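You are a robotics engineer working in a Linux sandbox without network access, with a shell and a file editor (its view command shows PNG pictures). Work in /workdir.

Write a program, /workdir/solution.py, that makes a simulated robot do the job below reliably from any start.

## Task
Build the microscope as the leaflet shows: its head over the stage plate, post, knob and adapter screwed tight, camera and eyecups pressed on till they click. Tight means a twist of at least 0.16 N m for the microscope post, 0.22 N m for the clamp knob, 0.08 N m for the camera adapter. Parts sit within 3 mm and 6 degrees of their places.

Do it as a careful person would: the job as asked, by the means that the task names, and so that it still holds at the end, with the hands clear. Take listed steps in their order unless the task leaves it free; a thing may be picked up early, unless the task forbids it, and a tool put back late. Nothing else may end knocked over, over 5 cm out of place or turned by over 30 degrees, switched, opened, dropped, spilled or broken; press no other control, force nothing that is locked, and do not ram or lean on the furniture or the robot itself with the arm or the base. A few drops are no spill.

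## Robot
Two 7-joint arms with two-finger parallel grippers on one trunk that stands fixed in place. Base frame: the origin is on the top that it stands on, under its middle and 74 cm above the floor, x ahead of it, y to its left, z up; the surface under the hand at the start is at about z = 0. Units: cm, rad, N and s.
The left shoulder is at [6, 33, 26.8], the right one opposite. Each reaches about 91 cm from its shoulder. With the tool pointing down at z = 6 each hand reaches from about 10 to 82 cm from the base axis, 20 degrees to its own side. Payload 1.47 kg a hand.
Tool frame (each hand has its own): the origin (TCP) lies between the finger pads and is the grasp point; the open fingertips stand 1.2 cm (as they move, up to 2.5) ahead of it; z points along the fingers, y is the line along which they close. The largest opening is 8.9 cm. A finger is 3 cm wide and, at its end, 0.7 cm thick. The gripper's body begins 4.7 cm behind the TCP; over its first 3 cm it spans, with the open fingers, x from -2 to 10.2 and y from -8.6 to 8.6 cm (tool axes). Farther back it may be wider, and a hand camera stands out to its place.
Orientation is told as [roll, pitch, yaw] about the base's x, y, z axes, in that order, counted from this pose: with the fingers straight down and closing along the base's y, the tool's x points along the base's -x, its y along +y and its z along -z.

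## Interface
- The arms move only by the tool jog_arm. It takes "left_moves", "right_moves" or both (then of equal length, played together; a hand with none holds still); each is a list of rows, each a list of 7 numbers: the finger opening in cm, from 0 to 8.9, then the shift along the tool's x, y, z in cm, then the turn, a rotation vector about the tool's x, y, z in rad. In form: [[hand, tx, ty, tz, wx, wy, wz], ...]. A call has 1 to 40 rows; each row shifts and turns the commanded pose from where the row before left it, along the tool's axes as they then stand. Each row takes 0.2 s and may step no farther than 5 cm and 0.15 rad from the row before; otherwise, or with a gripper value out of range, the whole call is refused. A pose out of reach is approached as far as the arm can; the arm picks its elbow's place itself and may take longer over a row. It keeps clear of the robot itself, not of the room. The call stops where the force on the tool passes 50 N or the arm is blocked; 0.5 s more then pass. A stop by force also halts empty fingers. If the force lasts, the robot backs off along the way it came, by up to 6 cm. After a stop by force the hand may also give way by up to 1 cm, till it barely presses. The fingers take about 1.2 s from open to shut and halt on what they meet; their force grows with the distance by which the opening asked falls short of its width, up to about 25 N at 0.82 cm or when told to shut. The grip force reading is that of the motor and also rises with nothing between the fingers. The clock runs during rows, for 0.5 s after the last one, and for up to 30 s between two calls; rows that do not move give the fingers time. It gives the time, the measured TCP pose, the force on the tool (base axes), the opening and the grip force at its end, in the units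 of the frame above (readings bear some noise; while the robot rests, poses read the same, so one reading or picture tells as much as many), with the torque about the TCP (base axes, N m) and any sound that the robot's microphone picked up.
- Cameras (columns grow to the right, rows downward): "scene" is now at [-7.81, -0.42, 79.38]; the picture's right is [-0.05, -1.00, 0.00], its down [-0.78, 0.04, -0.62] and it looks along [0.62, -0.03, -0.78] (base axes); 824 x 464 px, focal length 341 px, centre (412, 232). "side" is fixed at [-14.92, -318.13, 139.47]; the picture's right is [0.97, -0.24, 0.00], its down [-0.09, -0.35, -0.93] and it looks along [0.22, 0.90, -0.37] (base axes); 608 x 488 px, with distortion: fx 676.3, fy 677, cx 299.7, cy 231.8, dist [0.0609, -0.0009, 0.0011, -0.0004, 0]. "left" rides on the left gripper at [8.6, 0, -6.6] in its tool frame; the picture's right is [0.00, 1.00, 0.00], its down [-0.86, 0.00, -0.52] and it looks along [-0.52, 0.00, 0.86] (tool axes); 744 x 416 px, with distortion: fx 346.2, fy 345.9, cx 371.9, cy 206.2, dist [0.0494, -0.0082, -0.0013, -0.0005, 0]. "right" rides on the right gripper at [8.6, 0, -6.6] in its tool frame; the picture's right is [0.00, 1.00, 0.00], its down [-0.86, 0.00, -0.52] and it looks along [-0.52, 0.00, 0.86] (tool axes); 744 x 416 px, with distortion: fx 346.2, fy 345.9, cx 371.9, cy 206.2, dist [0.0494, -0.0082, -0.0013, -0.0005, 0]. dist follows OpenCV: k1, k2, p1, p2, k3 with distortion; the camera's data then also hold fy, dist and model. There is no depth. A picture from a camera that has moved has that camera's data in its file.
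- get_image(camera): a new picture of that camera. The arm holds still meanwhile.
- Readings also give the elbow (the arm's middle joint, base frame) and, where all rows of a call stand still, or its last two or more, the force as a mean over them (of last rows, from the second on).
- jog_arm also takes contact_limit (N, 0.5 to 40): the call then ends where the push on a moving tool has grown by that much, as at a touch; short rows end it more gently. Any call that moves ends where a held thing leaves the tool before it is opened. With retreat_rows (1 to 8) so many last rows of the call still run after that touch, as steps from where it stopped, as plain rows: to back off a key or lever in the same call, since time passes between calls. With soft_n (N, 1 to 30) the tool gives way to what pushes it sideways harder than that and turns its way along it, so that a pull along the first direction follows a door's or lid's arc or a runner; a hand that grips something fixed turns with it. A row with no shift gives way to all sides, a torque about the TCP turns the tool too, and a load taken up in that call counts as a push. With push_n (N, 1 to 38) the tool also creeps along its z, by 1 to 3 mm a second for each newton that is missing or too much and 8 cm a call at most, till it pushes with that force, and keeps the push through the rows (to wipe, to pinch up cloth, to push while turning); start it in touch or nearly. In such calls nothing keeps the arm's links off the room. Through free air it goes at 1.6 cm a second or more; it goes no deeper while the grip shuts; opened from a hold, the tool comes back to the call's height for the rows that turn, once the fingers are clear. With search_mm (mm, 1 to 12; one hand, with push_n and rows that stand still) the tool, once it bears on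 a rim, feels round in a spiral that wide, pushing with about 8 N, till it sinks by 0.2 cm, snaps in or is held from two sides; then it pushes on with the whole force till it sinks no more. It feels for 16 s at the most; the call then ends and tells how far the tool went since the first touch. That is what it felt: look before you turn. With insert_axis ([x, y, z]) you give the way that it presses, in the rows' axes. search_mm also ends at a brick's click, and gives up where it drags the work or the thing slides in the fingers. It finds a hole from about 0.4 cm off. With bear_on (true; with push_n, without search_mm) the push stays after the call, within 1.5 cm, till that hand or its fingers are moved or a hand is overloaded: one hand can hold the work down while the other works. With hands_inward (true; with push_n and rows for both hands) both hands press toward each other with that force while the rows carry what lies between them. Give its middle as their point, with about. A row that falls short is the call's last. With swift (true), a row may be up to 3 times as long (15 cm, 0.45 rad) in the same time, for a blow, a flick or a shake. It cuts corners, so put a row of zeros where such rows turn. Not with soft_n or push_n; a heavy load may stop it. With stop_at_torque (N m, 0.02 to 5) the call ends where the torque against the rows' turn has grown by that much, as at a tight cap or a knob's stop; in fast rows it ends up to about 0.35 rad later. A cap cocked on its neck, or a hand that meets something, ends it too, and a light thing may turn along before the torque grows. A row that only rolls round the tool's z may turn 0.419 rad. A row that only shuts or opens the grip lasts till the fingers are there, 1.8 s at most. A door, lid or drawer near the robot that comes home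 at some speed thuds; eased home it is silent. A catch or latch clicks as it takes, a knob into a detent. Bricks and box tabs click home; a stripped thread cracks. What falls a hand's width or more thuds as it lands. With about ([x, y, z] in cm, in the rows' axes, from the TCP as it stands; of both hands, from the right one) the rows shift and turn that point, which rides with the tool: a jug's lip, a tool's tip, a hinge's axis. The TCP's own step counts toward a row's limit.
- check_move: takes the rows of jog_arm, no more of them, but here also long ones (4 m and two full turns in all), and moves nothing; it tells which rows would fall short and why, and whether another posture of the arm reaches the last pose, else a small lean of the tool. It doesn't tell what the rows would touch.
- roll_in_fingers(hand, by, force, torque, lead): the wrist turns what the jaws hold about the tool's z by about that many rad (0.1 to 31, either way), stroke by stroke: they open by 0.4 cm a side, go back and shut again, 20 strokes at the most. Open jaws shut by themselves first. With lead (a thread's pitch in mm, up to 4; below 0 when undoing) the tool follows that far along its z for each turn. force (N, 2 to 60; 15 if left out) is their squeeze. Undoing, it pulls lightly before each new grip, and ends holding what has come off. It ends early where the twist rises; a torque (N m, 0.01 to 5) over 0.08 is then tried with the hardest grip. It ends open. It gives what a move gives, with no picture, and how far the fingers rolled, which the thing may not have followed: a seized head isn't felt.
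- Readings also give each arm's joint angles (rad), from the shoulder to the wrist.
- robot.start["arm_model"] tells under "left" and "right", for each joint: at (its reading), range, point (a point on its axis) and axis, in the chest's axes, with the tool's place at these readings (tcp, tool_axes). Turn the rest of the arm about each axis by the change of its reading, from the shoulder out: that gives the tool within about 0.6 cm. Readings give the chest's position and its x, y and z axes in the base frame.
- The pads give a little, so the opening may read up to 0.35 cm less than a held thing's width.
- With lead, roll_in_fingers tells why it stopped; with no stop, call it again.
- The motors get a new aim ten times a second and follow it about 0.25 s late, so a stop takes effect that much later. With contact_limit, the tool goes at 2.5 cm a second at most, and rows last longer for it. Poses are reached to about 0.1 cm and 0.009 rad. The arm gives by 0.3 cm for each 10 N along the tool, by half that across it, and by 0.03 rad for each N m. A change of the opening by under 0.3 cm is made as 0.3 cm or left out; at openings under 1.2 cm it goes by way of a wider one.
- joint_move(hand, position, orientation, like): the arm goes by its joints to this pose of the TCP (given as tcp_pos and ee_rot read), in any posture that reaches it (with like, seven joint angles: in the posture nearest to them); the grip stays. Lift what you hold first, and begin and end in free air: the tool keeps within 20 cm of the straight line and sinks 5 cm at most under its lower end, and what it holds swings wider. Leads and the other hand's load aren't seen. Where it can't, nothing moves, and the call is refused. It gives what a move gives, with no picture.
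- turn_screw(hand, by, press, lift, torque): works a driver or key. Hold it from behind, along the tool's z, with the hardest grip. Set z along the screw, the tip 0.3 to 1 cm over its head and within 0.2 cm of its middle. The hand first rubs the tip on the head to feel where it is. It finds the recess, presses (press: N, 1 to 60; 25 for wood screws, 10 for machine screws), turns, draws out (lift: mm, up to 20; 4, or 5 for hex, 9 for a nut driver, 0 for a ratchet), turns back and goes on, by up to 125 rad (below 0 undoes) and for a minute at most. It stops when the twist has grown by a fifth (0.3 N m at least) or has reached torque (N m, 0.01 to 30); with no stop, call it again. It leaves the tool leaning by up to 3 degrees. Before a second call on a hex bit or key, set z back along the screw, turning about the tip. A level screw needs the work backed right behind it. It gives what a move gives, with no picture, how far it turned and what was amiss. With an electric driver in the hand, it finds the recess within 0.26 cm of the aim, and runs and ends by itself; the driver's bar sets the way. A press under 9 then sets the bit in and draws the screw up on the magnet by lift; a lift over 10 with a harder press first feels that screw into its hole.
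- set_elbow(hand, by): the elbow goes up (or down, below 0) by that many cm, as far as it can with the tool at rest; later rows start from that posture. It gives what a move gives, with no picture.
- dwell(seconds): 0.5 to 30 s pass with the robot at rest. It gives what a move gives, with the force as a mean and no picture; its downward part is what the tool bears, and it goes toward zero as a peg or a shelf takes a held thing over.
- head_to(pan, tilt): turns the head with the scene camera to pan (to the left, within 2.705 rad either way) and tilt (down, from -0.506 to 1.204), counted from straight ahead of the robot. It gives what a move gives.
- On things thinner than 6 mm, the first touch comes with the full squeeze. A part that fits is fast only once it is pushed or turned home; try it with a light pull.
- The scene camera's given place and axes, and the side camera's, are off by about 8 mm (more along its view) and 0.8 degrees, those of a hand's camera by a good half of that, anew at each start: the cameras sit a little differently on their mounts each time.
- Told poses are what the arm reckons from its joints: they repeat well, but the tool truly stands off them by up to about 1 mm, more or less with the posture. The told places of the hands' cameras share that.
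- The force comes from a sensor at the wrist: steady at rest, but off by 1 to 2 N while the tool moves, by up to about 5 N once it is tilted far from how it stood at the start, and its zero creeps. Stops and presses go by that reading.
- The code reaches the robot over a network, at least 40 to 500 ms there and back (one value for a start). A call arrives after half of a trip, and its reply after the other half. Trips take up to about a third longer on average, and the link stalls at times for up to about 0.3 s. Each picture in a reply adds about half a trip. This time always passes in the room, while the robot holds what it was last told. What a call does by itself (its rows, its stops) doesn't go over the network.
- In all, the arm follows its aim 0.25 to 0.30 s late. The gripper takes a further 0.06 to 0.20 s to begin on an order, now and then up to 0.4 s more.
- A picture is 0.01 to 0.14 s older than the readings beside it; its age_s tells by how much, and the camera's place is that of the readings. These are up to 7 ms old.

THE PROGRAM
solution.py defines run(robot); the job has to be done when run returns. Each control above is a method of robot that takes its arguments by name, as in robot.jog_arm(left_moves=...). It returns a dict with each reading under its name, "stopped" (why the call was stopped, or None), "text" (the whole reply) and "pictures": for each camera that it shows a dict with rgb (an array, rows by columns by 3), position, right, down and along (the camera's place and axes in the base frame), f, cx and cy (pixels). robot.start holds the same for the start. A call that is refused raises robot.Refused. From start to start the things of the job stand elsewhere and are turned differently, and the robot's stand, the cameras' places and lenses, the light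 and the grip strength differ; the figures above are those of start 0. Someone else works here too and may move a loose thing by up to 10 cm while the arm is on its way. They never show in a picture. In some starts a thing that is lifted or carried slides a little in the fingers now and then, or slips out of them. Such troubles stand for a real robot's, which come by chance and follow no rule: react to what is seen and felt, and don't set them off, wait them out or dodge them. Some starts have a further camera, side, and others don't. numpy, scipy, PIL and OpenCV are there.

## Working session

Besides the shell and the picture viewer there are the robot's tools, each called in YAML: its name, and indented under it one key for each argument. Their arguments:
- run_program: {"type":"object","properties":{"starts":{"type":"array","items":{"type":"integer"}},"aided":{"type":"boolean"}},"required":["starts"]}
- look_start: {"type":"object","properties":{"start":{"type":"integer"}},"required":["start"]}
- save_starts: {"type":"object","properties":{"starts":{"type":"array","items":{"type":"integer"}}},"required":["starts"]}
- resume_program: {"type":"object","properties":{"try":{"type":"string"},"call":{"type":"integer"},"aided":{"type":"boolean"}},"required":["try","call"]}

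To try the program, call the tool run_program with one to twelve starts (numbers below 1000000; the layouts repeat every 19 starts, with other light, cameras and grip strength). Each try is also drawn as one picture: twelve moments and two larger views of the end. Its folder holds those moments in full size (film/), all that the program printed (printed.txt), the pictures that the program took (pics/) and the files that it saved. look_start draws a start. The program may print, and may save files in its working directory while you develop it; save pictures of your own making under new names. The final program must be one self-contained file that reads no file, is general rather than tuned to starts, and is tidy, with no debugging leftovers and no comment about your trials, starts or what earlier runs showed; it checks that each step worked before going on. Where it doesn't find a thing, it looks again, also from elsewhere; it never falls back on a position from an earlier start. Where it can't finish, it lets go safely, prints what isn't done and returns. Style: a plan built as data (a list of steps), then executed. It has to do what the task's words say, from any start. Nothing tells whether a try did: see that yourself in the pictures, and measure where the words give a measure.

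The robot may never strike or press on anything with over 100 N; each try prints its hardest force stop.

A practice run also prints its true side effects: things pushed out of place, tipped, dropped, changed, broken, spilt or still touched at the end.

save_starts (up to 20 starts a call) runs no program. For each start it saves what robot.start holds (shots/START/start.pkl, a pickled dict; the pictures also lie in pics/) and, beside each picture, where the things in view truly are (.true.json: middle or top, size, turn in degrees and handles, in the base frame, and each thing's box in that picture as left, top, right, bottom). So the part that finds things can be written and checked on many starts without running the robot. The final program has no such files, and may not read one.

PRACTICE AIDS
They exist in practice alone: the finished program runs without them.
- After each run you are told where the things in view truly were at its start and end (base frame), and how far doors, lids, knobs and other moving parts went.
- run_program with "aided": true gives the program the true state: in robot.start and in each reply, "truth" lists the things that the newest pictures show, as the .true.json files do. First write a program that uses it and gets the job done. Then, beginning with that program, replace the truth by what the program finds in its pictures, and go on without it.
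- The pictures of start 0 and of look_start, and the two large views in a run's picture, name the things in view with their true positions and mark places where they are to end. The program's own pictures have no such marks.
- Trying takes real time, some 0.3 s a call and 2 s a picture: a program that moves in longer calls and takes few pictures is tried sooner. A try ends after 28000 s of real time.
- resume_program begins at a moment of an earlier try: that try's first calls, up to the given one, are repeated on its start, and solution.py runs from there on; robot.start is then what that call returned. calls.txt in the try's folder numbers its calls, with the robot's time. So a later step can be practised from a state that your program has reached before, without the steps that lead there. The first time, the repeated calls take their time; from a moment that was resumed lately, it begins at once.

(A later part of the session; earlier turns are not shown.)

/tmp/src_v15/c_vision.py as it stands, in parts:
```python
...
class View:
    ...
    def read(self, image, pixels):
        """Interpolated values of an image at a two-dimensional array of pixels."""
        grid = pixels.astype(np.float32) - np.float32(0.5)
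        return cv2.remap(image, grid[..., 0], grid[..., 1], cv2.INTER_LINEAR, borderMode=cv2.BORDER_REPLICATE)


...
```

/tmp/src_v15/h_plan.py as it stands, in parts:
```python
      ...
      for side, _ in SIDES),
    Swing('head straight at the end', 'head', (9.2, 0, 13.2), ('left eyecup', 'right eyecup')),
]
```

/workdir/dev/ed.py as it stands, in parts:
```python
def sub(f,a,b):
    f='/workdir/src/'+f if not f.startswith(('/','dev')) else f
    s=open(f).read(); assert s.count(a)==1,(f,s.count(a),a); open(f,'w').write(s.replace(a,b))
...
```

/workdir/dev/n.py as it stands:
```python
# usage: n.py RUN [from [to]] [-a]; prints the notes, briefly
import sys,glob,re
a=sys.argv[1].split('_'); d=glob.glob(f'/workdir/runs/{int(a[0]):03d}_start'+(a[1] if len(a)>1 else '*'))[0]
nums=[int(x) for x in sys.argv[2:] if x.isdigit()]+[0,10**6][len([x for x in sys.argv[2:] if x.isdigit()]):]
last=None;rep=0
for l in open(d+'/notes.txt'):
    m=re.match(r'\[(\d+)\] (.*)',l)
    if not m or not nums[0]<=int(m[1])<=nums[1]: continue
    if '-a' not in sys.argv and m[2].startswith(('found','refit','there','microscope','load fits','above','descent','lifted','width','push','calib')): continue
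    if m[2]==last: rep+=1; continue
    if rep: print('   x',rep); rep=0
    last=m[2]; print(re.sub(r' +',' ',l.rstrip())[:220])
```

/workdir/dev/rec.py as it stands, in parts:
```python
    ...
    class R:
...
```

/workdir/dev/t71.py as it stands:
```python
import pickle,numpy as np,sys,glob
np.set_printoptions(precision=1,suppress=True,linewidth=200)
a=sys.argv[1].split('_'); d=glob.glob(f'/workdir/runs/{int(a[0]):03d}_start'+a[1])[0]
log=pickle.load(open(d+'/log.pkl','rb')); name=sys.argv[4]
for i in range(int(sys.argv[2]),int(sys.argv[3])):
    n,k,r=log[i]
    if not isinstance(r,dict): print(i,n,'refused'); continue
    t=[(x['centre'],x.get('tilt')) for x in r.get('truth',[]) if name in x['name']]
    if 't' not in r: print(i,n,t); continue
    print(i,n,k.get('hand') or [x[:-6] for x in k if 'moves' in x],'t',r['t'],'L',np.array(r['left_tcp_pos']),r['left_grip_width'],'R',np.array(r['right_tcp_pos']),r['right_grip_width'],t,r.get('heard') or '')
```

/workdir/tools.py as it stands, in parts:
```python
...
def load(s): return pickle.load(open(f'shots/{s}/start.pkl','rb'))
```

run_program:
  starts: [170,171,172,173,174,175]
  aided: true

```text
start 170: the program ran to its end; ended at 1610 s after 738 calls; force stops 0; side effects: none; picture: runs/062_start170/film.png
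truly, at the start (base frame, cm): stage plate middle [40.2, 19.9, 1.1], turned 106.0 degrees; spot lamp middle [71.1, -17.8, 0.8], turned 92.0 degrees; spot lamp middle [69.7, -2.1, 0.8], turned -56.0 degrees; spacer sleeve middle [58.2, -22.6, 6.2], turned 88.0 degrees; focus arm middle [45.9, -23.5, 3.7], turned 90.0 degrees; microscope head middle [43.1, -37.8, 6.6], turned -20.0 degrees; eyepiece middle [41.5, 11.5, 3.2], turned 90.0 degrees; eyepiece middle [48.0, 11.5, 3.2], turned 90.0 degrees; microscope post middle [51.3, 5.1, 2.4], turned 90.0 degrees; clamp knob middle [60.4, 19.1, 1.7], turned 142.0 degrees; eyecup middle [54.7, 11.5, 1.5], turned 90.0 degrees; eyecup middle [61.5, 11.5, 1.5], turned 90.0 degrees; camera adapter middle [56.6, 29.9, 1.9], turned 168.0 degrees; microscope camera middle [70.3, 15.1, 1.9], turned 120.0 degrees; microscope leaflet middle [22.7, -13.1, 13.3], turned 91.0 degrees; microscope base middle [51.5, -8.0, 2.2], turned 90.0 degrees
truly, at the end (base frame, cm): stage plate middle [51.8, -8.0, 2.7], turned 151.0 degrees; spot lamp middle [51.9, -13.0, 6.1], turned 90.0 degrees; spot lamp middle [51.9, -3.1, 6.1], turned -90.0 degrees; spacer sleeve middle [43.4, -8.1, 7.8], turned 74.0 degrees; focus arm middle [48.3, -8.1, 16.3], turned 90.0 degrees; microscope head middle [54.0, -8.1, 17.0], turned 91.0 degrees; eyepiece middle [59.1, -11.1, 22.4], turned 122.0 degrees; eyepiece middle [59.1, -4.9, 22.3], turned 115.0 degrees; microscope post middle [43.5, -8.1, 11.4], turned 93.0 degrees; clamp knob middle [43.5, -8.1, 20.2], turned 101.0 degrees; eyecup middle [61.0, -11.1, 24.2], turned 117.0 degrees; eyecup middle [61.0, -4.9, 24.2], turned 82.0 degrees; camera adapter middle [51.8, -8.1, 21.8], turned -176.0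 degrees; microscope camera middle [51.8, -8.1, 24.8], turned -16.0 degrees
Setback with the head: the head has slipped.
The microscope is built.
cpu 165

start 171: the program ran to its end; ended at 1785 s after 724 calls; force stops 0; side effects: none; picture: runs/062_start171/film.png
truly, at the start (base frame, cm): stage plate middle [67.4, 12.9, 0.9], turned -157.0 degrees; spot lamp middle [68.2, -27.0, 0.9], turned -13.0 degrees; spot lamp middle [60.7, -39.5, 1.2], turned 28.0 degrees; spacer sleeve middle [59.1, -22.6, 6.2], turned -30.0 degrees; focus arm middle [45.9, -23.5, 3.7], turned 90.0 degrees; microscope head middle [44.5, -36.9, 6.6], turned -65.0 degrees; eyepiece middle [40.3, 10.8, 3.2], turned -22.0 degrees; eyepiece middle [46.2, 10.5, 3.2], turned 128.0 degrees; microscope post middle [51.3, 5.1, 2.4], turned 90.0 degrees; clamp knob middle [68.4, 24.2, 1.0], turned 25.0 degrees; eyecup middle [54.7, 11.5, 1.5], turned 90.0 degrees; eyecup middle [60.2, 12.1, 1.5], turned 13.0 degrees; camera adapter middle [48.1, 18.5, 2.6], turned -3.0 degrees; microscope camera middle [52.1, 30.3, 1.9], turned 86.0 degrees; microscope leaflet middle [25.8, -18.7, 13.3], turned 90.0 degrees; microscope base middle [51.5, -8.0, 2.2], turned 90.0 degrees
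truly, at the end (base frame, cm): stage plate middle [52.0, -8.0, 2.7], turned 171.0 degrees; spot lamp middle [52.0, -13.0, 6.1], turned 90.0 degrees; spot lamp middle [52.1, -3.1, 6.1], turned -90.0 degrees; spacer sleeve middle [43.6, -8.0, 7.8], turned -61.0 degrees; focus arm middle [48.5, -8.0, 16.3], turned 90.0 degrees; microscope head middle [54.2, -8.0, 17.0], turned 90.0 degrees; eyepiece middle [59.4, -11.1, 22.4], turned 32.0 degrees; eyepiece middle [59.3, -4.9, 22.4], turned 152.0 degrees; microscope post middle [43.6, -8.0, 11.4], turned 71.0 degrees; clamp knob middle [43.6, -8.0, 20.2], turned -83.0 degrees; eyecup middle [61.1, -4.9, 24.2], turned 80.0 degrees; eyecup middle [61.3, -11.0, 24.2], turned 60.0 degrees; camera adapter middle [52.0, -8.0, 21.8], turned 27.0 degrees; microscope camera middle [52.0, -8.0, 24.8], turned 39.0 degrees
Setback with the right lamp: the lamp has slipped.
The microscope is built.
cpu 159

start 172: the program ran to its end; ended at 1584 s after 662 calls; force stops 0; side effects: none; picture: runs/062_start172/film.png
truly, at the start (base frame, cm): stage plate middle [42.6, 41.4, 1.1], turned -178.0 degrees; spot lamp middle [70.0, -15.4, 0.8], turned -66.0 degrees; spot lamp middle [56.5, -11.7, 1.5], turned -142.0 degrees; spacer sleeve middle [60.3, -2.1, 6.2], turned -84.0 degrees; focus arm middle [45.9, -3.5, 3.7], turned 90.0 degrees; microscope head middle [43.9, -17.4, 6.6], turned 76.0 degrees; eyepiece middle [41.5, 31.5, 3.2], turned 90.0 degrees; eyepiece middle [48.0, 31.5, 3.2], turned 90.0 degrees; microscope post middle [51.3, 25.1, 2.4], turned 90.0 degrees; clamp knob middle [50.2, 52.4, 1.0], turned -83.0 degrees; eyecup middle [54.7, 31.5, 1.5], turned 90.0 degrees; eyecup middle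 [62.2, 32.2, 1.5], turned -11.0 degrees; camera adapter middle [60.7, 45.4, 2.3], turned -131.0 degrees; microscope camera middle [69.7, 23.0, 1.9], turned -49.0 degrees; microscope base middle [51.5, 12.0, 2.2], turned 90.0 degrees; work tray middle [51.5, 12.0, 1.1], turned 90.0 degrees
truly, at the end (base frame, cm): stage plate middle [52.0, 12.0, 2.7], turned 138.0 degrees; spot lamp middle [52.0, 16.9, 6.1], turned -90.0 degrees; spot lamp middle [52.0, 7.0, 6.1], turned 90.0 degrees; spacer sleeve middle [43.6, 11.9, 7.8], turned 23.0 degrees; focus arm middle [48.5, 11.9, 16.3], turned 90.0 degrees; microscope head middle [54.1, 12.0, 17.0], turned 91.0 degrees; eyepiece middle [59.2, 15.1, 22.4], turned 69.0 degrees; eyepiece middle [59.3, 8.9, 22.3], turned 44.0 degrees; microscope post middle [43.6, 11.9, 11.4], turned 163.0 degrees; clamp knob middle [43.6, 11.9, 20.2], turned 127.0 degrees; eyecup middle [61.2, 9.0, 24.2], turned 71.0 degrees; eyecup middle [61.1, 15.1, 24.2], turned -31.0 degrees; camera adapter middle [51.9, 12.0, 21.8], turned 112.0 degrees; microscope camera middle [51.9, 12.0, 24.8], turned -78.0 degrees
The microscope is built.
cpu 156

start 173: the program ran to its end; ended at 1710 s after 706 calls; force stops 0; side effects: none; picture: runs/062_start173/film.png
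truly, at the start (base frame, cm): stage plate middle [63.6, 40.8, 0.4], turned -37.0 degrees; spot lamp middle [68.2, -22.1, 0.8], turned 145.0 degrees; spot lamp middle [66.4, -12.6, 1.4], turned 153.0 degrees; spacer sleeve middle [61.5, -13.5, 6.2], turned 90.0 degrees; focus arm middle [45.9, -13.5, 3.7], turned 90.0 degrees; microscope head middle [44.0, -25.3, 6.6], turned -17.0 degrees; eyepiece middle [41.5, 21.5, 3.2], turned 90.0 degrees; eyepiece middle [48.0, 21.5, 3.2], turned 90.0 degrees; microscope post middle [51.3, 15.1, 2.4], turned 90.0 degrees; clamp knob middle [42.2, 37.4, 1.0], turned -158.0 degrees; eyecup middle [54.7, 21.5, 1.5], turned 90.0 degrees; eyecup middle [62.5, 21.0, 1.5], turned 121.0 degrees; camera adapter middle [59.6, 28.2, 2.6], turned 66.0 degrees; microscope camera middle [43.3, 27.9, 2.6], turned -70.0 degrees; microscope leaflet middle [21.4, -1.9, 13.3], turned 86.0 degrees; microscope base middle [51.5, 2.0, 2.2], turned 90.0 degrees
truly, at the end (base frame, cm): stage plate middle [52.0, 2.0, 2.7], turned -68.0 degrees; spot lamp middle [52.0, 6.9, 6.1], turned -90.0 degrees; spot lamp middle [52.0, -3.0, 6.1], turned 90.0 degrees; spacer sleeve middle [43.6, 2.0, 7.8], turned 118.0 degrees; focus arm middle [48.5, 2.0, 16.3], turned 90.0 degrees; microscope head middle [54.2, 2.0, 17.0], turned 90.0 degrees; eyepiece middle [59.3, -1.1, 22.4], turned -157.0 degrees; eyepiece middle [59.3, 5.1, 22.4], turned 159.0 degrees; microscope post middle [43.6, 2.0, 11.4], turned -106.0 degrees; clamp knob middle [43.6, 2.0, 20.2], turned 148.0 degrees; eyecup middle [61.1, -1.1, 24.2], turned 102.0 degrees; eyecup middle [61.1, 5.1, 24.2], turned 115.0 degrees; camera adapter middle [51.9, 1.9, 21.8], turned 112.0 degrees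; microscope camera middle [51.9, 1.9, 24.8], turned -41.0 degrees
Setback with the focus arm: the fingers missed the focus arm.
The microscope is built.
cpu 163

start 174: the program ran to its end; ended at 1699 s after 718 calls; force stops 0; side effects: none; picture: runs/062_start174/film.png
truly, at the start (base frame, cm): stage plate middle [29.9, 30.9, 0.4], turned 142.0 degrees; spot lamp middle [54.2, -29.8, 1.6], turned 82.0 degrees; spot lamp middle [70.1, -20.8, 0.8], turned 1.0 degrees; spacer sleeve middle [61.2, -14.5, 6.2], turned 48.0 degrees; focus arm middle [45.9, -13.5, 3.7], turned 90.0 degrees; microscope head middle [41.7, -26.6, 6.6], turned 4.0 degrees; eyepiece middle [41.5, 21.5, 3.2], turned 90.0 degrees; eyepiece middle [48.0, 21.5, 3.2], turned 90.0 degrees; microscope post middle [51.3, 15.1, 2.4], turned 90.0 degrees; clamp knob middle [70.4, 19.9, 1.0], turned 26.0 degrees; eyecup middle [53.3, 21.5, 1.5], turned 86.0 degrees; eyecup middle [61.5, 21.5, 1.5], turned 90.0 degrees; camera adapter middle [47.0, 38.3, 1.9], turned -86.0 degrees; microscope camera middle [70.3, -2.3, 1.9], turned -92.0 degrees; microscope leaflet middle [21.1, -6.8, 13.3], turned 88.0 degrees; microscope base middle [51.5, 2.0, 2.2], turned 90.0 degrees
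truly, at the end (base frame, cm): stage plate middle [52.1, 2.0, 2.7], turned 125.0 degrees; spot lamp middle [52.1, -3.0, 6.1], turned 90.0 degrees; spot lamp middle [52.1, 7.0, 6.1], turned -90.0 degrees; spacer sleeve middle [43.7, 2.0, 7.8], turned 79.0 degrees; focus arm middle [48.5, 2.0, 16.3], turned 90.0 degrees; microscope head middle [54.2, 2.0, 17.0], turned 91.0 degrees; eyepiece middle [59.3, -1.0, 22.4], turned -156.0 degrees; eyepiece middle [59.3, 5.1, 22.4], turned 143.0 degrees; microscope post middle [43.7, 2.0, 11.4], turned -140.0 degrees; clamp knob middle [43.7, 2.0, 20.2], turned -4.0 degrees; eyecup middle [61.2, -1.0, 24.2], turned 103.0 degrees; eyecup middle [61.2, 5.2, 24.2], turned 90.0 degrees; camera adapter middle [52.0, 2.0, 21.8], turned -71.0 degrees; microscope camera middle [52.0, 2.0, 24.8], turned -123.0 degrees
Setback with the focus arm: the fingers missed the focus arm.
The microscope is built.
cpu 154

start 175: the program ran to its end; ended at 1411 s after 703 calls; force stops 0; side effects: none; picture: runs/062_start175/film.png
truly, at the start (base frame, cm): stage plate middle [45.2, 32.5, 1.1], turned 130.0 degrees; spot lamp middle [56.4, -23.5, 1.5], turned -53.0 degrees; spot lamp middle [65.9, -3.7, 1.5], turned -39.0 degrees; spacer sleeve middle [60.6, -13.8, 6.2], turned 102.0 degrees; focus arm middle [45.9, -13.5, 3.7], turned 90.0 degrees; microscope head middle [45.2, -24.2, 6.6], turned 90.0 degrees; eyepiece middle [41.5, 21.5, 3.2], turned 90.0 degrees; eyepiece middle [48.0, 21.5, 3.2], turned 90.0 degrees; microscope post middle [51.3, 15.2, 2.4], turned 90.0 degrees; clamp knob middle [67.1, 22.1, 1.4], turned 10.0 degrees; eyecup middle [54.7, 21.5, 1.5], turned 90.0 degrees; eyecup middle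 [61.5, 21.5, 1.5], turned 90.0 degrees; camera adapter middle [68.8, 13.1, 1.9], turned -106.0 degrees; microscope camera middle [53.1, 35.4, 2.3], turned -84.0 degrees; microscope leaflet middle [20.7, 3.4, 13.3], turned 82.0 degrees; microscope base middle [51.5, 2.0, 2.2], turned 90.0 degrees
truly, at the end (base frame, cm): stage plate middle [52.1, 2.0, 2.7], turned 99.0 degrees; spot lamp middle [52.1, -3.0, 6.1], turned 90.0 degrees; spot lamp middle [52.1, 6.9, 6.1], turned -90.0 degrees; spacer sleeve middle [43.7, 2.0, 7.8], turned 133.0 degrees; focus arm middle [48.5, 2.0, 16.3], turned 90.0 degrees; microscope head middle [54.2, 2.0, 17.0], turned 90.0 degrees; eyepiece middle [59.4, -1.0, 22.4], turned -179.0 degrees; eyepiece middle [59.3, 5.1, 22.3], turned 138.0 degrees; microscope post middle [43.7, 2.0, 11.4], turned 146.0 degrees; clamp knob middle [43.7, 2.0, 20.2], turned -180.0 degrees; eyecup middle [61.3, -1.0, 24.2], turned 116.0 degrees; eyecup middle [61.2, 5.1, 24.2], turned 90.0 degrees; camera adapter middle [52.0, 2.0, 21.8], turned -106.0 degrees; microscope camera middle [52.0, 2.0, 24.8], turned -128.0 degrees
The microscope is built.
cpu 157
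```

```bash
cd /workdir && for s in 173 174; do grep -n -B9 -A3 "TROUBLE" runs/062_start$s/notes.txt | cut -c1-200; echo; done; grep -h "offset\|swung\|roll -1\|^\[[0-9]*\] ==.*end" runs/062_*/notes.txt | cut -c1-90 | sed 's/^\[[0-9]*\] //' | tr '\n' ';' | sed 's/offset //g; s/== head straight at the end[^;]*;//g; s/head straight at the end \([-0-9.]*\);/END \1\n/g'
```

```text
213-[326] seated sleeve [-0.07 -0.03  0.01] [ 0.05 -0.04 -0.  ] 0.64
214-[326] == focus arm t 745.80
215-[326] leg focus arm 1.16 left 4 1.00 [43.67  2.06 13.3 ] True
216-[335] refit focus arm [ 0.   -0.07  0.02] up [-0. -0.  1.] 0.50
217-[335] leg focus arm 1.16 left 4 1.00 [43.67  2.06 13.3 ] True
218-[340] there focus arm [-0.01 -0.01 -0.01] 0.48
219-[340] refit focus arm [-0.01  0.03 -0.03] up [-0.  0.  1.] 0.48
220-[342] descent  [-0.03  0.   -0.06] [0.2 0.7 0.6]
221-[344] width 0.00 6.82 [-0.1  0.6  0.7] 20.0
222:[346] TROUBLE the fingers missed the focus arm None ['', '']
223-[346] leg focus arm 1.44 right 5 1.00 [43.67  2.06 13.3 ] True
224-[355] refit focus arm [ 0.09 -0.18 -0.18] up [ 0.04 -0.02  1.  ] 0.01
225-[355] seek focus arm [[ -0.    -0.01   1.  ] /  [ 49.55 -16.12   0.74]] 0.39

200-[329] seated sleeve [ 0.01 -0.01  0.02] [-0.09  0.23 -0.  ] 0.75
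201-[329] == focus arm t 735.20
202-[329] leg focus arm 1.16 left 4 1.00 [43.74  1.87 13.32] True
203-[338] refit focus arm [ 0.08 -0.02 -0.05] up [-0.   -0.01  1.  ] 0.46
204-[338] leg focus arm 1.16 left 4 1.00 [43.74  1.87 13.32] True
205-[343] there focus arm [-0.02  0.04  0.01] 0.49
206-[343] refit focus arm [-0.02  0.05  0.02] up [-0. -0.  1.] 0.45
207-[345] descent  [-0.    0.03  0.05] [-0.2 -0.4  0.4]
208-[346] there focus arm [0.03 0.02 0.03] 0.02
209:[347] TROUBLE the fingers missed the focus arm None ['', '']
210-[347] leg focus arm 1.23 right 11 0.60 [43.74  1.87 13.32] True
211-[355] refit focus arm [ 0.19 -0.01 -0.31] up [0.05 0.07 1.  ] 0.04
212-[355] seek focus arm [[  0.    -0.01   1.  ] /  [ 49.26 -15.95   0.74]] 0.44

focus arm over the stage -0.40;roll -1.40 37.21 None ;swung None [-0.1  0.2  1.7];focus arm over the stage 0.05;head over the stage 0.01;head straight 0.31;swung None [0.8 1.1 1.6];head straight -0.01;END -0.05
focus arm over the stage -0.23;roll -1.40 37.37 None ;swung None [ 1.8 -1.9  1. ];focus arm over the stage 0.06;head over the stage 0.11;head straight -0.26;swung None [ 1.  -2.   1.9];head straight 0.00;END 0.20
swung None [2.7 0.4 1.3];END 0.06
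focus arm over the stage -0.33;roll -1.40 37.21 None ;swung None [ 1.3 -2.1 -0.2];focus arm over the stage -0.04;head over the stage -0.04;head straight -0.23;swung None [ 1.7 -1.7 -0.7];head straight -0.01;END 0.03
focus arm over the stage -0.21;roll -1.40 36.93 None ;swung None [-0.6 -0.8  0.9];focus arm over the stage -0.01;head over the stage -0.01;head straight -0.23;swung None [-0.7 -1.1  0.2];head straight -0.07;END -0.08
focus arm over the stage -0.18;roll -1.40 36.93 None ;swung stopped in row 1 (left hand): the force on the tool changed by as much as was ;focus arm over the stage -0.03;head over the stage -0.03;head straight -0.18;swung None [ 0.7 -2.   2.4];head straight -0.06;END 0.06
focus arm over the stage 0.08;head over the stage 0.15;head straight -0.01;END 0.11
```

run_program:
  starts: [176,177,178,179,180,181]
  aided: true

```text
start 176: the program ran to its end; ended at 1788 s after 765 calls; force stops 0; side effects: none; picture: runs/063_start176/film.png
truly, at the start (base frame, cm): stage plate middle [39.9, 20.4, 1.1], turned -103.0 degrees; spot lamp middle [62.9, -23.4, 1.5], turned 15.0 degrees; spot lamp middle [67.0, -29.9, 1.2], turned 105.0 degrees; spacer sleeve middle [57.8, -22.1, 6.2], turned -29.0 degrees; focus arm middle [45.9, -23.5, 3.7], turned 90.0 degrees; microscope head middle [39.1, -37.5, 6.6], turned -87.0 degrees; eyepiece middle [39.7, 12.3, 3.2], turned 140.0 degrees; eyepiece middle [48.0, 11.5, 3.2], turned 90.0 degrees; microscope post middle [51.3, 5.1, 2.4], turned 90.0 degrees; clamp knob middle [51.5, 31.1, 1.0], turned -125.0 degrees; eyecup middle [54.7, 11.5, 1.5], turned 90.0 degrees; eyecup middle [61.5, 11.5, 1.5], turned 90.0 degrees; camera adapter middle [68.8, -7.0, 1.9], turned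 100.0 degrees; microscope camera middle [60.1, 25.0, 2.4], turned -21.0 degrees; microscope base middle [51.5, -8.0, 2.2], turned 90.0 degrees; work tray middle [51.5, -8.0, 1.1], turned 90.0 degrees
truly, at the end (base frame, cm): stage plate middle [52.1, -8.0, 2.7], turned -118.0 degrees; spot lamp middle [52.1, -13.0, 6.1], turned 90.0 degrees; spot lamp middle [52.1, -3.1, 6.1], turned -90.0 degrees; spacer sleeve middle [43.6, -8.0, 7.8], turned -40.0 degrees; focus arm middle [48.5, -8.0, 16.3], turned 90.0 degrees; microscope head middle [54.2, -8.1, 17.0], turned 89.0 degrees; eyepiece middle [59.3, -11.3, 22.3], turned 7.0 degrees; eyepiece middle [59.4, -5.1, 22.3], turned -142.0 degrees; microscope post middle [43.7, -8.0, 11.4], turned 73.0 degrees; clamp knob middle [43.7, -8.0, 20.2], turned -154.0 degrees; eyecup middle [61.1, -11.3, 24.2], turned 115.0 degrees; eyecup middle [61.3, -5.1, 24.2], turned 85.0 degrees; camera adapter middle [52.0, -8.1, 21.8], turned 84.0 degrees; microscope camera middle [52.0, -8.1, 24.8], turned -136.0 degrees
Setback with the left lamp: the right hand finds no way with the lamp.
Setback with the left lamp: the lamp has slipped.
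The microscope is built.
cpu 180

start 177: the program ran to its end; ended at 1713 s after 713 calls; force stops 0; side effects: none; picture: runs/063_start177/film.png
truly, at the start (base frame, cm): stage plate middle [36.4, 35.7, 0.8], turned -66.0 degrees; spot lamp middle [65.3, -16.3, 1.5], turned -21.0 degrees; spot lamp middle [66.6, 3.8, 1.3], turned -59.0 degrees; spacer sleeve middle [61.5, -13.5, 6.2], turned 90.0 degrees; focus arm middle [45.9, -13.5, 3.7], turned 90.0 degrees; microscope head middle [50.4, -25.9, 6.6], turned -18.0 degrees; eyepiece middle [41.5, 21.5, 3.2], turned 90.0 degrees; eyepiece middle [48.0, 21.5, 3.2], turned 90.0 degrees; microscope post middle [51.3, 15.1, 2.4], turned 90.0 degrees; clamp knob middle [65.4, 38.6, 1.0], turned -1.0 degrees; eyecup middle [54.5, 22.8, 1.5], turned -133.0 degrees; eyecup middle [61.5, 21.5, 1.5], turned 90.0 degrees; camera adapter middle [69.7, 24.8, 1.9], turned 149.0 degrees; microscope camera middle [53.0, 33.2, 2.6], turned -1.0 degrees; microscope base middle [51.5, 2.0, 2.2], turned 90.0 degrees; work tray middle [51.5, 2.0, 1.1], turned 90.0 degrees
truly, at the end (base frame, cm): stage plate middle [51.9, 1.9, 2.7], turned -140.0 degrees; spot lamp middle [52.0, -3.0, 6.1], turned 90.0 degrees; spot lamp middle [52.0, 6.9, 6.1], turned -90.0 degrees; spacer sleeve middle [43.6, 2.0, 7.8], turned -45.0 degrees; focus arm middle [48.4, 2.0, 16.3], turned 90.0 degrees; microscope head middle [54.1, 2.0, 17.0], turned 90.0 degrees; eyepiece middle [59.2, -1.1, 22.4], turned -158.0 degrees; eyepiece middle [59.3, 5.1, 22.4], turned 142.0 degrees; microscope post middle [43.6, 1.9, 11.4], turned -104.0 degrees; clamp knob middle [43.6, 1.9, 20.2], turned -53.0 degrees; eyecup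 middle [61.1, -1.1, 24.2], turned -107.0 degrees; eyecup middle [61.1, 5.1, 24.2], turned 90.0 degrees; camera adapter middle [51.9, 2.0, 21.8], turned 135.0 degrees; microscope camera middle [51.9, 2.0, 24.8], turned -46.0 degrees
truly, parts that move: postal box inner wall turns from 90 (shut) to 0 (open) degrees: 0 at the start, 0 to 0 on the way, 0 at the end; postal box front wall turns from 90 (shut) to 0 (open) degrees: -0 at the start, -0 to -0 on the way, -0 at the end
Setback with the post: the post is held askew.
The microscope is built.
cpu 239

start 178: the program ran to its end; ended at 1345 s after 636 calls; force stops 0; side effects: none; picture: runs/063_start178/film.png
truly, at the start (base frame, cm): stage plate middle [47.3, 37.9, 0.4], turned -98.0 degrees; spot lamp middle [63.4, -21.3, 1.5], turned 102.0 degrees; spot lamp middle [69.4, -1.5, 0.8], turned -135.0 degrees; spacer sleeve middle [62.7, -10.9, 6.2], turned -153.0 degrees; focus arm middle [45.9, -13.5, 3.7], turned 90.0 degrees; microscope head middle [41.2, -27.4, 6.6], turned 158.0 degrees; eyepiece middle [41.5, 21.5, 3.2], turned 90.0 degrees; eyepiece middle [48.0, 21.5, 3.2], turned 90.0 degrees; microscope post middle [51.3, 15.2, 2.4], turned 90.0 degrees; clamp knob middle [57.2, 35.0, 1.4], turned -129.0 degrees; eyecup middle [54.7, 21.5, 1.5], turned 90.0 degrees; eyecup middle [63.0, 20.5, 1.5], turned -145.0 degrees; camera adapter middle [69.4, 14.4, 1.9], turned 167.0 degrees; microscope camera middle [67.5, 33.2, 2.3], turned -13.0 degrees; microscope base middle [51.5, 2.0, 2.2], turned 90.0 degrees; work tray middle [51.5, 2.0, 1.1], turned 90.0 degrees
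truly, at the end (base frame, cm): stage plate middle [52.0, 2.1, 2.7], turned -112.0 degrees; spot lamp middle [52.0, -2.9, 6.1], turned 90.0 degrees; spot lamp middle [52.0, 7.0, 6.1], turned -90.0 degrees; spacer sleeve middle [43.6, 2.1, 7.8], turned -122.0 degrees; focus arm middle [48.4, 2.1, 16.3], turned 90.0 degrees; microscope head middle [54.1, 2.1, 17.0], turned 90.0 degrees; eyepiece middle [59.2, -1.0, 22.4], turned -180.0 degrees; eyepiece middle [59.3, 5.1, 22.3], turned 140.0 degrees; microscope post middle [43.6, 2.0, 11.4], turned 151.0 degrees; clamp knob middle [43.6, 2.0, 20.2], turned 85.0 degrees; eyecup middle [61.2, -1.0, 24.2], turned 103.0 degrees; eyecup middle [61.2, 5.1, 24.2], turned -138.0 degrees; camera adapter middle [51.9, 2.1, 21.8], turned 136.0 degrees; microscope camera middle [51.9, 2.1, 24.8], turned -39.0 degrees
The microscope is built.
cpu 150

start 179: the program ran to its end; ended at 1552 s after 736 calls; force stops 0; side effects: none; picture: runs/063_start179/film.png
truly, at the start (base frame, cm): stage plate middle [52.1, 19.9, 1.1], turned -20.0 degrees; spot lamp middle [59.9, -34.3, 1.5], turned -35.0 degrees; spot lamp middle [70.0, -37.5, 0.8], turned 152.0 degrees; spacer sleeve middle [58.3, -21.7, 6.2], turned 92.0 degrees; focus arm middle [45.9, -23.5, 3.7], turned 90.0 degrees; microscope head middle [42.5, -39.9, 6.6], turned 5.0 degrees; eyepiece middle [42.7, 10.2, 3.2], turned -34.0 degrees; eyepiece middle [48.0, 11.5, 3.2], turned 90.0 degrees; microscope post middle [51.3, 5.1, 2.4], turned 90.0 degrees; clamp knob middle [44.4, 25.7, 1.3], turned 175.0 degrees; eyecup middle [54.7, 11.5, 1.5], turned 90.0 degrees; eyecup middle [61.5, 11.5, 1.5], turned 90.0 degrees; camera adapter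 middle [65.9, -9.4, 2.6], turned 90.0 degrees; microscope camera middle [65.9, 20.9, 2.6], turned 25.0 degrees; microscope base middle [51.5, -8.0, 2.2], turned 90.0 degrees; work tray middle [51.5, -8.0, 1.1], turned 90.0 degrees
truly, at the end (base frame, cm): stage plate middle [52.0, -8.0, 2.7], turned -51.0 degrees; spot lamp middle [52.1, -3.1, 6.1], turned -90.0 degrees; spot lamp middle [52.0, -13.0, 6.1], turned 90.0 degrees; spacer sleeve middle [43.6, -8.0, 7.8], turned 88.0 degrees; focus arm middle [48.5, -7.9, 16.3], turned 90.0 degrees; microscope head middle [54.2, -8.0, 17.0], turned 90.0 degrees; eyepiece middle [59.3, -11.1, 22.4], turned -92.0 degrees; eyepiece middle [59.3, -4.9, 22.3], turned 112.0 degrees; microscope post middle [43.6, -8.0, 11.4], turned -27.0 degrees; clamp knob middle [43.6, -8.0, 20.2], turned -50.0 degrees; eyecup middle [61.2, -4.9, 24.2], turned 86.0 degrees; eyecup middle [61.1, -11.1, 24.2], turned 114.0 degrees; camera adapter middle [51.9, -8.0, 21.8], turned 14.0 degrees; microscope camera middle [51.9, -8.0, 24.8], turned -110.0 degrees
Setback with the clamp knob: the clamp knob is held askew.
Setback with the right eyepiece: the eyepiece has slipped.
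The microscope is built.
cpu 169

start 180: the program ran to its end; ended at 1517 s after 631 calls; force stops 0; side effects: none; picture: runs/063_start180/film.png
truly, at the start (base frame, cm): stage plate middle [33.1, 35.8, 0.8], turned -29.0 degrees; spot lamp middle [62.3, -3.3, 1.2], turned 86.0 degrees; spot lamp middle [62.2, -24.5, 1.3], turned -37.0 degrees; spacer sleeve middle [56.3, -15.8, 6.2], turned 87.0 degrees; focus arm middle [40.9, -13.5, 3.7], turned 90.0 degrees; microscope head middle [40.2, -24.2, 6.6], turned 90.0 degrees; eyepiece middle [36.5, 21.5, 3.2], turned 90.0 degrees; eyepiece middle [42.7, 20.2, 3.2], turned -42.0 degrees; microscope post middle [46.3, 15.1, 2.4], turned 90.0 degrees; clamp knob middle [64.9, 7.5, 1.0], turned 138.0 degrees; eyecup middle [49.7, 21.5, 1.5], turned 90.0 degrees; eyecup middle [56.5, 21.5, 1.5], turned 90.0 degrees; camera adapter middle [54.6, 40.2, 1.9], turned 163.0 degrees; microscope camera middle [37.3, 26.9, 2.6], turned 17.0 degrees; microscope base middle [46.5, 2.0, 2.2], turned 90.0 degrees; work tray middle [46.5, 2.0, 1.1], turned 90.0 degrees
truly, at the end (base frame, cm): stage plate middle [46.9, 2.0, 2.7], turned -149.0 degrees; spot lamp middle [47.0, 6.9, 6.1], turned -90.0 degrees; spot lamp middle [47.0, -3.0, 6.1], turned 90.0 degrees; spacer sleeve middle [38.6, 2.0, 7.8], turned 100.0 degrees; focus arm middle [43.5, 2.0, 16.3], turned 91.0 degrees; microscope head middle [49.1, 2.1, 17.0], turned 90.0 degrees; eyepiece middle [54.3, -1.0, 22.3], turned -139.0 degrees; eyepiece middle [54.2, 5.2, 22.3], turned 79.0 degrees; microscope post middle [38.6, 2.0, 11.4], turned 87.0 degrees; clamp knob middle [38.6, 2.0, 20.2], turned 102.0 degrees; eyecup middle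 [56.2, -1.0, 24.2], turned 115.0 degrees; eyecup middle [56.1, 5.2, 24.2], turned 90.0 degrees; camera adapter middle [46.9, 2.1, 21.8], turned -152.0 degrees; microscope camera middle [46.9, 2.1, 24.8], turned 47.0 degrees
The microscope is built.
cpu 255

start 181: the program ran to its end; ended at 1633 s after 770 calls; force stops 0; side effects: none; picture: runs/063_start181/film.png
truly, at the start (base frame, cm): stage plate middle [35.6, 31.1, 0.9], turned -60.0 degrees; spot lamp middle [57.4, -28.9, 1.4], turned 161.0 degrees; spot lamp middle [67.3, -30.4, 1.2], turned 64.0 degrees; spacer sleeve middle [58.7, -11.9, 6.2], turned -166.0 degrees; focus arm middle [45.9, -13.5, 3.7], turned 90.0 degrees; microscope head middle [43.5, -25.0, 6.6], turned -168.0 degrees; eyepiece middle [41.5, 21.5, 3.2], turned 90.0 degrees; eyepiece middle [48.0, 21.5, 3.2], turned 90.0 degrees; microscope post middle [51.3, 15.1, 2.4], turned 90.0 degrees; clamp knob middle [68.3, 11.0, 1.0], turned -57.0 degrees; eyecup middle [54.7, 21.5, 1.5], turned 90.0 degrees; eyecup middle [61.5, 21.5, 1.5], turned 90.0 degrees; camera adapter middle [68.8, 3.1, 1.9], turned 107.0 degrees; microscope camera middle [52.3, 34.9, 2.4], turned -150.0 degrees; microscope leaflet middle [19.9, -3.6, 13.3], turned 81.0 degrees; microscope base middle [51.5, 2.0, 2.2], turned 90.0 degrees
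truly, at the end (base frame, cm): stage plate middle [52.0, 2.0, 2.7], turned -15.0 degrees; spot lamp middle [52.1, 6.9, 6.1], turned -90.0 degrees; spot lamp middle [52.0, -3.0, 6.1], turned 90.0 degrees; spacer sleeve middle [43.7, 2.0, 7.8], turned -106.0 degrees; focus arm middle [48.5, 2.0, 16.3], turned 91.0 degrees; microscope head middle [54.2, 2.1, 17.0], turned 89.0 degrees; eyepiece middle [59.3, -1.1, 22.4], turned 177.0 degrees; eyepiece middle [59.4, 5.1, 22.4], turned 136.0 degrees; microscope post middle [43.6, 2.0, 11.4], turned -139.0 degrees; clamp knob middle [43.6, 2.0, 20.2], turned -170.0 degrees; eyecup middle [61.3, 5.0, 24.2], turned 88.0 degrees; eyecup middle [61.1, -1.2, 24.2], turned 101.0 degrees; camera adapter middle [52.0, 2.1, 21.8], turned 90.0 degrees; microscope camera middle [52.0, 2.1, 24.8], turned 96.0 degrees
Setback with the left eyecup: the fingers missed the eyecup.
The microscope is built.
cpu 193
```

```bash
cd /workdir && python3 dev/n.py 063_176 75 200 | cut -c1-210 | head -60; grep "offset\|swung" runs/063_start176/notes.txt | cut -c1-100
```

```text
[76] seated stage plate [-0.07 0.08 0.01] [ 1.06 0.54 -0. ] 0.55
[76] == left lamp t 151.20
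[76] leg lamp 11.23 right 36 2.00 [ 62.54 -41.67 0.61] False
[84] leg lamp 11.32 right 22 1.00 [ 62.54 -41.67 0.61] False
[93] load lamp [-0.01 -0.01 -0.01] [ 0. 0.01 -0. ] sight 0.07 0.54
[97] load lamp [-0.01 0. -0.01] [-0. 0.01 0. ] sight 0.03 0.60
[100] put down [0.04 0.03 0.27] [0.5 0. 1.3]
[102] leg lamp 5.43 right 3 0.45 [51.95 -1.58 2.34] True
[107] leg lamp 5.42 right 3 0.45 [51.95 -1.58 2.34] True
[117] load lamp [-0.01 -0.02 -0.01] [-0. 0.01 0. ] sight -0.18 0.45
[117] TROUBLE the right hand finds no way with the lamp None ['', '']
[123] load lamp [-0.01 0.02 -0.01] [ 0. 0.01 -0. ] sight -0.11 0.41
[126] put down [-0.05 0.08 -0.41] [-0.5 1.2 2. ]
[128] leg lamp 5.56 right 3 0.45 [51.95 -1.58 2.34] True
[133] leg lamp 5.73 right 3 0.45 [51.95 -1.58 2.34] True
[142] STOP jog_arm stopped in row 7 (right hand): the held thing left the tool; the commanded pose is now the measured one
[142] TROUBLE the lamp has slipped stopped in row 7 (right hand): the held thing left the tool; the commanded pose is now the measured one ['', '']
[167] seek lamp [[ 0.91 -0.41 0.03] / [35.69 37.84 0.71]] 0.54
[167] leg lamp 8.41 left 8 0.22 [51.95 -1.58 2.34] True
[172] leg lamp 8.60 left 8 0.22 [51.95 -1.58 2.34] True
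[181] load lamp [-0.05 -0.01 -0.07] [-0. 0.01 -0. ] sight -0.10 0.40
[185] load lamp [-0. -0.01 -0. ] [-0. -0. -0.] sight -0.08 0.41
[186] == left lamp hover t 387.50
[187] load lamp [-0. 0.01 -0. ] [ 0. -0. 0.] sight -0.10 0.43
[187] sight [ 0.03 -0.03 -0.03] 0.47
[187] sight [ 0.03 -0.03 -0.03] 0.62
[190] press [-0.02 0.06 1.11] [-0.3 -0.4 1.5] 1.19
[191] press [-0.02 0.03 1. ] [-0.3 -0.6 1.4] 1.19
[192] press [0. 0.08 0.88] [-0.6 -0.6 1.3] 1.19
[193] press [-0.02 0.04 0.76] [-0.7 -0.5 1.2] 1.19
[194] search it sank and bears again, or is held from two sides; the commanded pose is now the measured one [-0.03 0.1 0.07] [ 0.1 -1.2 1.8] 1.19
[195] eased [-0.03 0.1 0.08] [ 0.7 -1.6 1. ] 1.19
[197] leg lamp 1.16 left 1 1.00 [51.95 -1.58 2.34] True
[457] offset focus arm over the stage -0.19
[477] swung None [-1.1  1.2 -0.8]
[492] offset focus arm over the stage -0.03
[552] offset head over the stage -0.01
[661] offset head straight -0.42
[668] swung None [-0.6 -0.6  0.7]
[676] offset head straight 0.03
[763] offset head straight at the end -0.14
```

```bash
cd /workdir && python3 dev/t71.py 063_176 122 146 'spot lamp' | cut -c1-200; python3 dev/n.py 063_176 126 143 -a | cut -c1-200
```

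```text
122 joint_move right t 251.9 L [33.  29.9 42. ] 7.23 R [39.7 34.6  8.2] 1.19 [([62.9, -23.4, 1.5], 88), ([40.9, 35.3, 6.3], 88)] 
123 get_image [([62.9, -23.4, 1.5], 88), ([40.9, 35.3, 6.3], 88)]
124 jog_arm ['right'] t 256.2 L [33.  29.9 42. ] 7.23 R [39.6 34.8  3.9] 1.19 [([62.9, -23.4, 1.5], 88), ([40.8, 35.5, 1.9], 88)] 
125 jog_arm ['right'] t 259.0 L [33.  29.9 42. ] 7.23 R [39.6 34.7  2.9] 1.19 [([62.9, -23.4, 1.5], 88), ([40.9, 35.4, 0.9], 88)] 
126 jog_arm ['right'] t 260.5 L [33.  29.9 42. ] 7.23 R [39.7 34.8  2.8] 1.19 [([62.9, -23.4, 1.5], 88), ([40.9, 35.4, 0.8], 88)] 
127 jog_arm ['right'] t 261.9 L [33.  29.9 42. ] 7.23 R [39.7 34.7  2.7] 2.61 [([62.9, -23.4, 1.5], 88), ([40.9, 35.4, 0.8], 88)] 
128 jog_arm ['right'] t 264.0 L [33.  29.9 42. ] 7.23 R [42.3 29.3  6.3] 2.61 [([62.9, -23.4, 1.5], 88), ([41.0, 35.3, 0.8], 88)] 
129 joint_move right t 267.5 L [33.  29.9 42. ] 7.23 R [41.9 29.6  7.7] 2.61 [([62.9, -23.4, 1.5], 88), ([41.0, 35.3, 0.8], 88)] 
130 joint_move right t 270.0 L [33.  29.9 42. ] 7.23 R [42.7 29.2  9.2] 2.61 [([62.9, -23.4, 1.5], 88), ([41.0, 35.3, 0.8], 88)] 
131 joint_move right t 272.6 L [33.  29.9 42. ] 7.23 R [44.6 28.7 11.3] 2.61 [([62.9, -23.4, 1.5], 88), ([41.0, 35.3, 0.8], 88)] 
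132 get_image [([62.9, -23.4, 1.5], 88), ([41.0, 35.3, 0.8], 88)]
133 get_image [([62.9, -23.4, 1.5], 88), ([41.0, 35.3, 0.8], 88)]
134 joint_move right t 277.1 L [33.  29.9 42. ] 7.23 R [42.6 29.1  9.4] 2.61 [([62.9, -23.4, 1.5], 88), ([41.0, 35.3, 0.8], 88)] 
135 joint_move right t 279.6 L [33.  29.9 42. ] 7.23 R [42.  29.2  8. ] 2.61 [([62.9, -23.4, 1.5], 88), ([41.0, 35.3, 0.8], 88)] 
136 joint_move right t 282.1 L [33.  29.9 42. ] 7.23 R [42.5 29.   6.7] 2.61 [([62.9, -23.4, 1.5], 88), ([41.0, 35.3, 0.8], 88)] 
137 get_image [([62.9, -23.4, 1.5], 88), ([41.0, 35.3, 0.8], 88)]
138 jog_arm ['right'] t 285.0 L [33.  29.9 42. ] 7.23 R [41.3 32.1  4.8] 2.61 [([62.9, -23.4, 1.5], 88), ([41.0, 35.3, 0.8], 88)] 
139 jog_arm ['right'] t 287.4 L [33.  29.9 42. ] 7.23 R [39.9 34.7  2.9] 2.61 [([62.9, -23.4, 1.5], 88), ([41.0, 35.3, 0.8], 88)] 
140 get_image [([62.9, -23.4, 1.5], 88), ([41.0, 35.3, 0.8], 88)]
141 jog_arm ['right'] t 289.5 L [33.  29.9 42. ] 7.23 R [40.  34.7  2.9] 1.19 [([62.9, -23.4, 1.5], 88), ([41.1, 35.3, 0.8], 86)] 
142 jog_arm ['right'] t 292.0 L [33.  29.9 42. ] 7.23 R [39.9 34.6  7.2] 0.0 [([62.9, -23.4, 1.5], 88), ([39.9, 37.5, 0.8], 88)] 
143 jog_arm ['right'] t 294.5 L [33.  29.9 42. ] 7.23 R [39.9 34.6  7.2] 0.0 [([62.9, -23.4, 1.5], 88), ([39.9, 37.5, 0.8], 88)] 
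144 jog_arm ['right'] t 296.9 L [33.  29.9 42. ] 7.23 R [39.9 34.6 11.2] 0.0 [([62.9, -23.4, 1.5], 88), ([39.9, 37.5, 0.8], 88)] 
145 jog_arm ['right'] t 299.1 L [33.  29.9 42. ] 7.23 R [39.9 34.6 11.3] 8.88 [([62.9, -23.4, 1.5], 88), ([39.9, 37.5, 0.8], 88)] 
[126] put down [-0.05 0.08 -0.41] [-0.5 1.2 2. ]
[128] leg lamp 5.56 right 3 0.45 [51.95 -1.58 2.34] True
[133] refit lamp [ 0.26 -0.36 -0.18] up [0. 1. 0.05] 0.64
[133] leg lamp 5.73 right 3 0.45 [51.95 -1.58 2.34] True
[137] there lamp [-0.11 0.13 0.07] 0.64
[137] refit lamp [-0.17 0.22 -0.14] up [-0.02 1. 0.04] 0.65
[139] descent [-0.02 0.08 0.01] [-1.1 0.9 -0.8]
[141] width 1.19 1.17 [-1.1 1. -0.4] 27.8
[142] STOP jog_arm stopped in row 7 (right hand): the held thing left the tool; the commanded pose is now the measured one
[142] TROUBLE the lamp has slipped stopped in row 7 (right hand): the held thing left the tool; the commanded pose is now the measured one ['', '']
```

```bash
cd /workdir && cat dev/end.py | head -40
```

```text
# checks the end state from pasted truth lines:  end.py < text
```

```bash
cd /workdir && cat > dev/t78.py <<'E'
# worst end deviations of each part from its place on the base, from the truth in aided logs
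import pickle,glob,sys,numpy as np
np.set_printoptions(precision=2,suppress=True,linewidth=200)
runs=[d for a in sys.argv[1:] for d in sorted(glob.glob(f'/workdir/runs/{int(a):03d}_*'))]
rows={}
for d in runs:
    log=pickle.load(open(d+'/log.pkl','rb')); last={}
    for n,k,r in log:
        if isinstance(r,dict):
            seen={}
            for x in r.get('truth',[]): seen.setdefault(x['name'],[]).append(x)
            for name,xs in seen.items():
                if len(xs)==(2 if name in('spot lamp','eyepiece','eyecup') else 1): last[name]=xs
    b=last['microscope base'][0]; a=np.radians(b['yaw']-90); R=np.array([[np.cos(a),np.sin(a),0],[-np.sin(a),np.cos(a),0],[0,0,1]])
    for name,xs in last.items():
        if name in('microscope base','work tray','microscope leaflet'): continue
        for x in xs:
            p=R@(np.array(x['centre'])-b['centre']); rows.setdefault((name,int(np.sign(p[1])) if len(xs)>1 else 0),[]).append((d[14:],p,x['tilt'],x['yaw']))
for key,v in rows.items():
    P=np.array([p for _,p,_,_ in v]); m=np.median(P,0); m[1]=m[1] if key[1] else 0; dev=np.linalg.norm(P-m,axis=1); t=np.array([t for _,_,t,_ in v])
    print(key,len(v),m,'worst %.2f'%dev.max(),v[dev.argmax()][0],'tilt',t.min(),t.max())
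E
python3 dev/t78.py 62 63
```

```text
Traceback (most recent call last):
  File "/workdir/dev/t78.py", line 18, in <module>
    p=R@(np.array(x['centre'])-b['centre']); rows.setdefault((name,int(np.sign(p[1])) if len(xs)>1 else 0),[]).append((d[14:],p,x['tilt'],x['yaw']))
                                                                                                                                ~^^^^^^^^
KeyError: 'tilt'
```

```bash
cd /workdir && sed -i "s/x\['tilt'\],x\['yaw'\]/x.get('tilt',-1),x.get('yaw')/" dev/t78.py && python3 dev/t78.py 62 63
```

```text
('stage plate', 0) 12 [0.6 0.  0.5] worst 0.14 062_start170 tilt 0 0
('spot lamp', -1) 12 [ 0.6 -5.   3.9] worst 0.10 062_start170 tilt 3 3
('spot lamp', 1) 12 [0.6 4.9 3.9] worst 0.10 062_start171 tilt 3 3
('spacer sleeve', 0) 12 [-7.8  0.   5.6] worst 0.10 062_start170 tilt 0 0
('focus arm', 0) 12 [-2.95  0.   14.1 ] worst 0.11 063_start177 tilt 0 0
('microscope head', 0) 12 [ 2.7  0.  14.8] worst 0.14 063_start181 tilt 0 0
('eyepiece', -1) 12 [ 7.9  -3.05 20.2 ] worst 0.29 063_start176 tilt 45 47
('eyepiece', 1) 12 [ 7.9   3.1  20.15] worst 0.21 063_start176 tilt 45 45
('microscope post', 0) 12 [-7.8  0.   9.2] worst 0.10 062_start172 tilt 0 0
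('clamp knob', 0) 12 [-7.8  0.  18. ] worst 0.10 062_start172 tilt 0 0
('eyecup', -1) 12 [ 9.7 -3.  22. ] worst 0.32 063_start176 tilt 45 47
('eyecup', 1) 12 [ 9.7  3.1 22. ] worst 0.22 063_start176 tilt 45 45
('camera adapter', 0) 12 [ 0.5  0.  19.6] worst 0.14 063_start181 tilt 0 0
('microscope camera', 0) 12 [ 0.5  0.  22.6] worst 0.14 063_start181 tilt 0 0
('postal box inner wall', 0) 1 [-27.9   0.  -16. ] worst 40.60 063_start177 tilt -1 -1
('postal box front wall', 0) 1 [-27.9   0.  -16. ] worst 35.20 063_start177 tilt -1 -1
```

```bash
cd /workdir && cat > dev/t79.py <<'E'
import pickle,glob,sys,re,numpy as np
out=[]
for d in sorted(glob.glob('/workdir/runs/0[3-9]*')):
    try: log=pickle.load(open(d+'/log.pkl','rb')); notes=open(d+'/notes.txt').read()
    except Exception: continue
    m=re.findall(r'offset head straight at the end (\S+)',notes)
    if not m or 'truth' not in log[0][2]: continue
    last={}
    for n,k,r in log:
        if isinstance(r,dict):
            seen={}
            for x in r.get('truth',[]): seen.setdefault(x['name'],[]).append(x)
            for name,xs in seen.items():
                if len(xs)==(2 if name in('spot lamp','eyepiece','eyecup') else 1): last[name]=xs
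    if 'microscope base' not in last: continue
    b=last['microscope base'][0]
    y=np.mean([x['centre'][1] for n in('eyecup','eyepiece') for x in last[n]])
    # base line from post and lamps
    post=last['microscope post'][0]['centre']; ly=np.mean([x['centre'][1] for x in last['spot lamp']])+0.02
    out.append((d[14:],float(m[-1]),round(y-b['centre'][1],2),b['yaw'],len(m)))
a=np.array([(o[1],o[2]) for o in out if o[3]==90])
print(len(a),'err mean %.3f sd %.3f'%((a[:,1]-a[:,0]).mean(),(a[:,1]-a[:,0]).std()),'true sd %.3f max %.2f'%(a[:,1].std(),np.abs(a[:,1]).max()))
print([(o[0][:3]+o[0][9:],o[1],o[2]) for o in out if abs(o[2])>0.12 or abs(o[1])>0.1])
print('end swings',sum(o[4]>1 for o in out),'of',len(out))
E
python3 dev/t79.py
```

```text
49 err mean 0.001 sd 0.060 true sd 0.102 max 0.30
[('03175', -0.11, np.float64(-0.1)), ('03178', 0.03, np.float64(0.15)), ('03179', 0.14, np.float64(0.02)), ('03282', 0.14, np.float64(0.1)), ('03287', 0.13, np.float64(0.08)), ('039118', 0.13, np.float64(0.1)), ('039128', 0.11, np.float64(0.15)), ('043130', 0.11, np.float64(0.27)), ('043132', -0.09, np.float64(-0.17)), ('044138', 0.11, np.float64(0.1)), ('044141', -0.13, np.float64(-0.1)), ('051148', -0.13, np.float64(-0.12)), ('053138', 0.11, np.float64(0.17)), ('056154', -0.34, np.float64(-0.3)), ('057154', 0.13, np.float64(0.23)), ('062175', 0.11, np.float64(0.05)), ('063176', -0.14, np.float64(-0.2)), ('063180', 0.12, np.float64(0.1))]
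end swings 28 of 56
```

```bash
cd /workdir && python3 - <<'E'
exec(open('/workdir/dev/ed.py').read())
sub('h_plan.py',"('left eyecup', 'right eyecup')),","('left eyecup', 'right eyecup'), limit=0.1),")
E
python3 build.py rec
```

```text
(no output)
```

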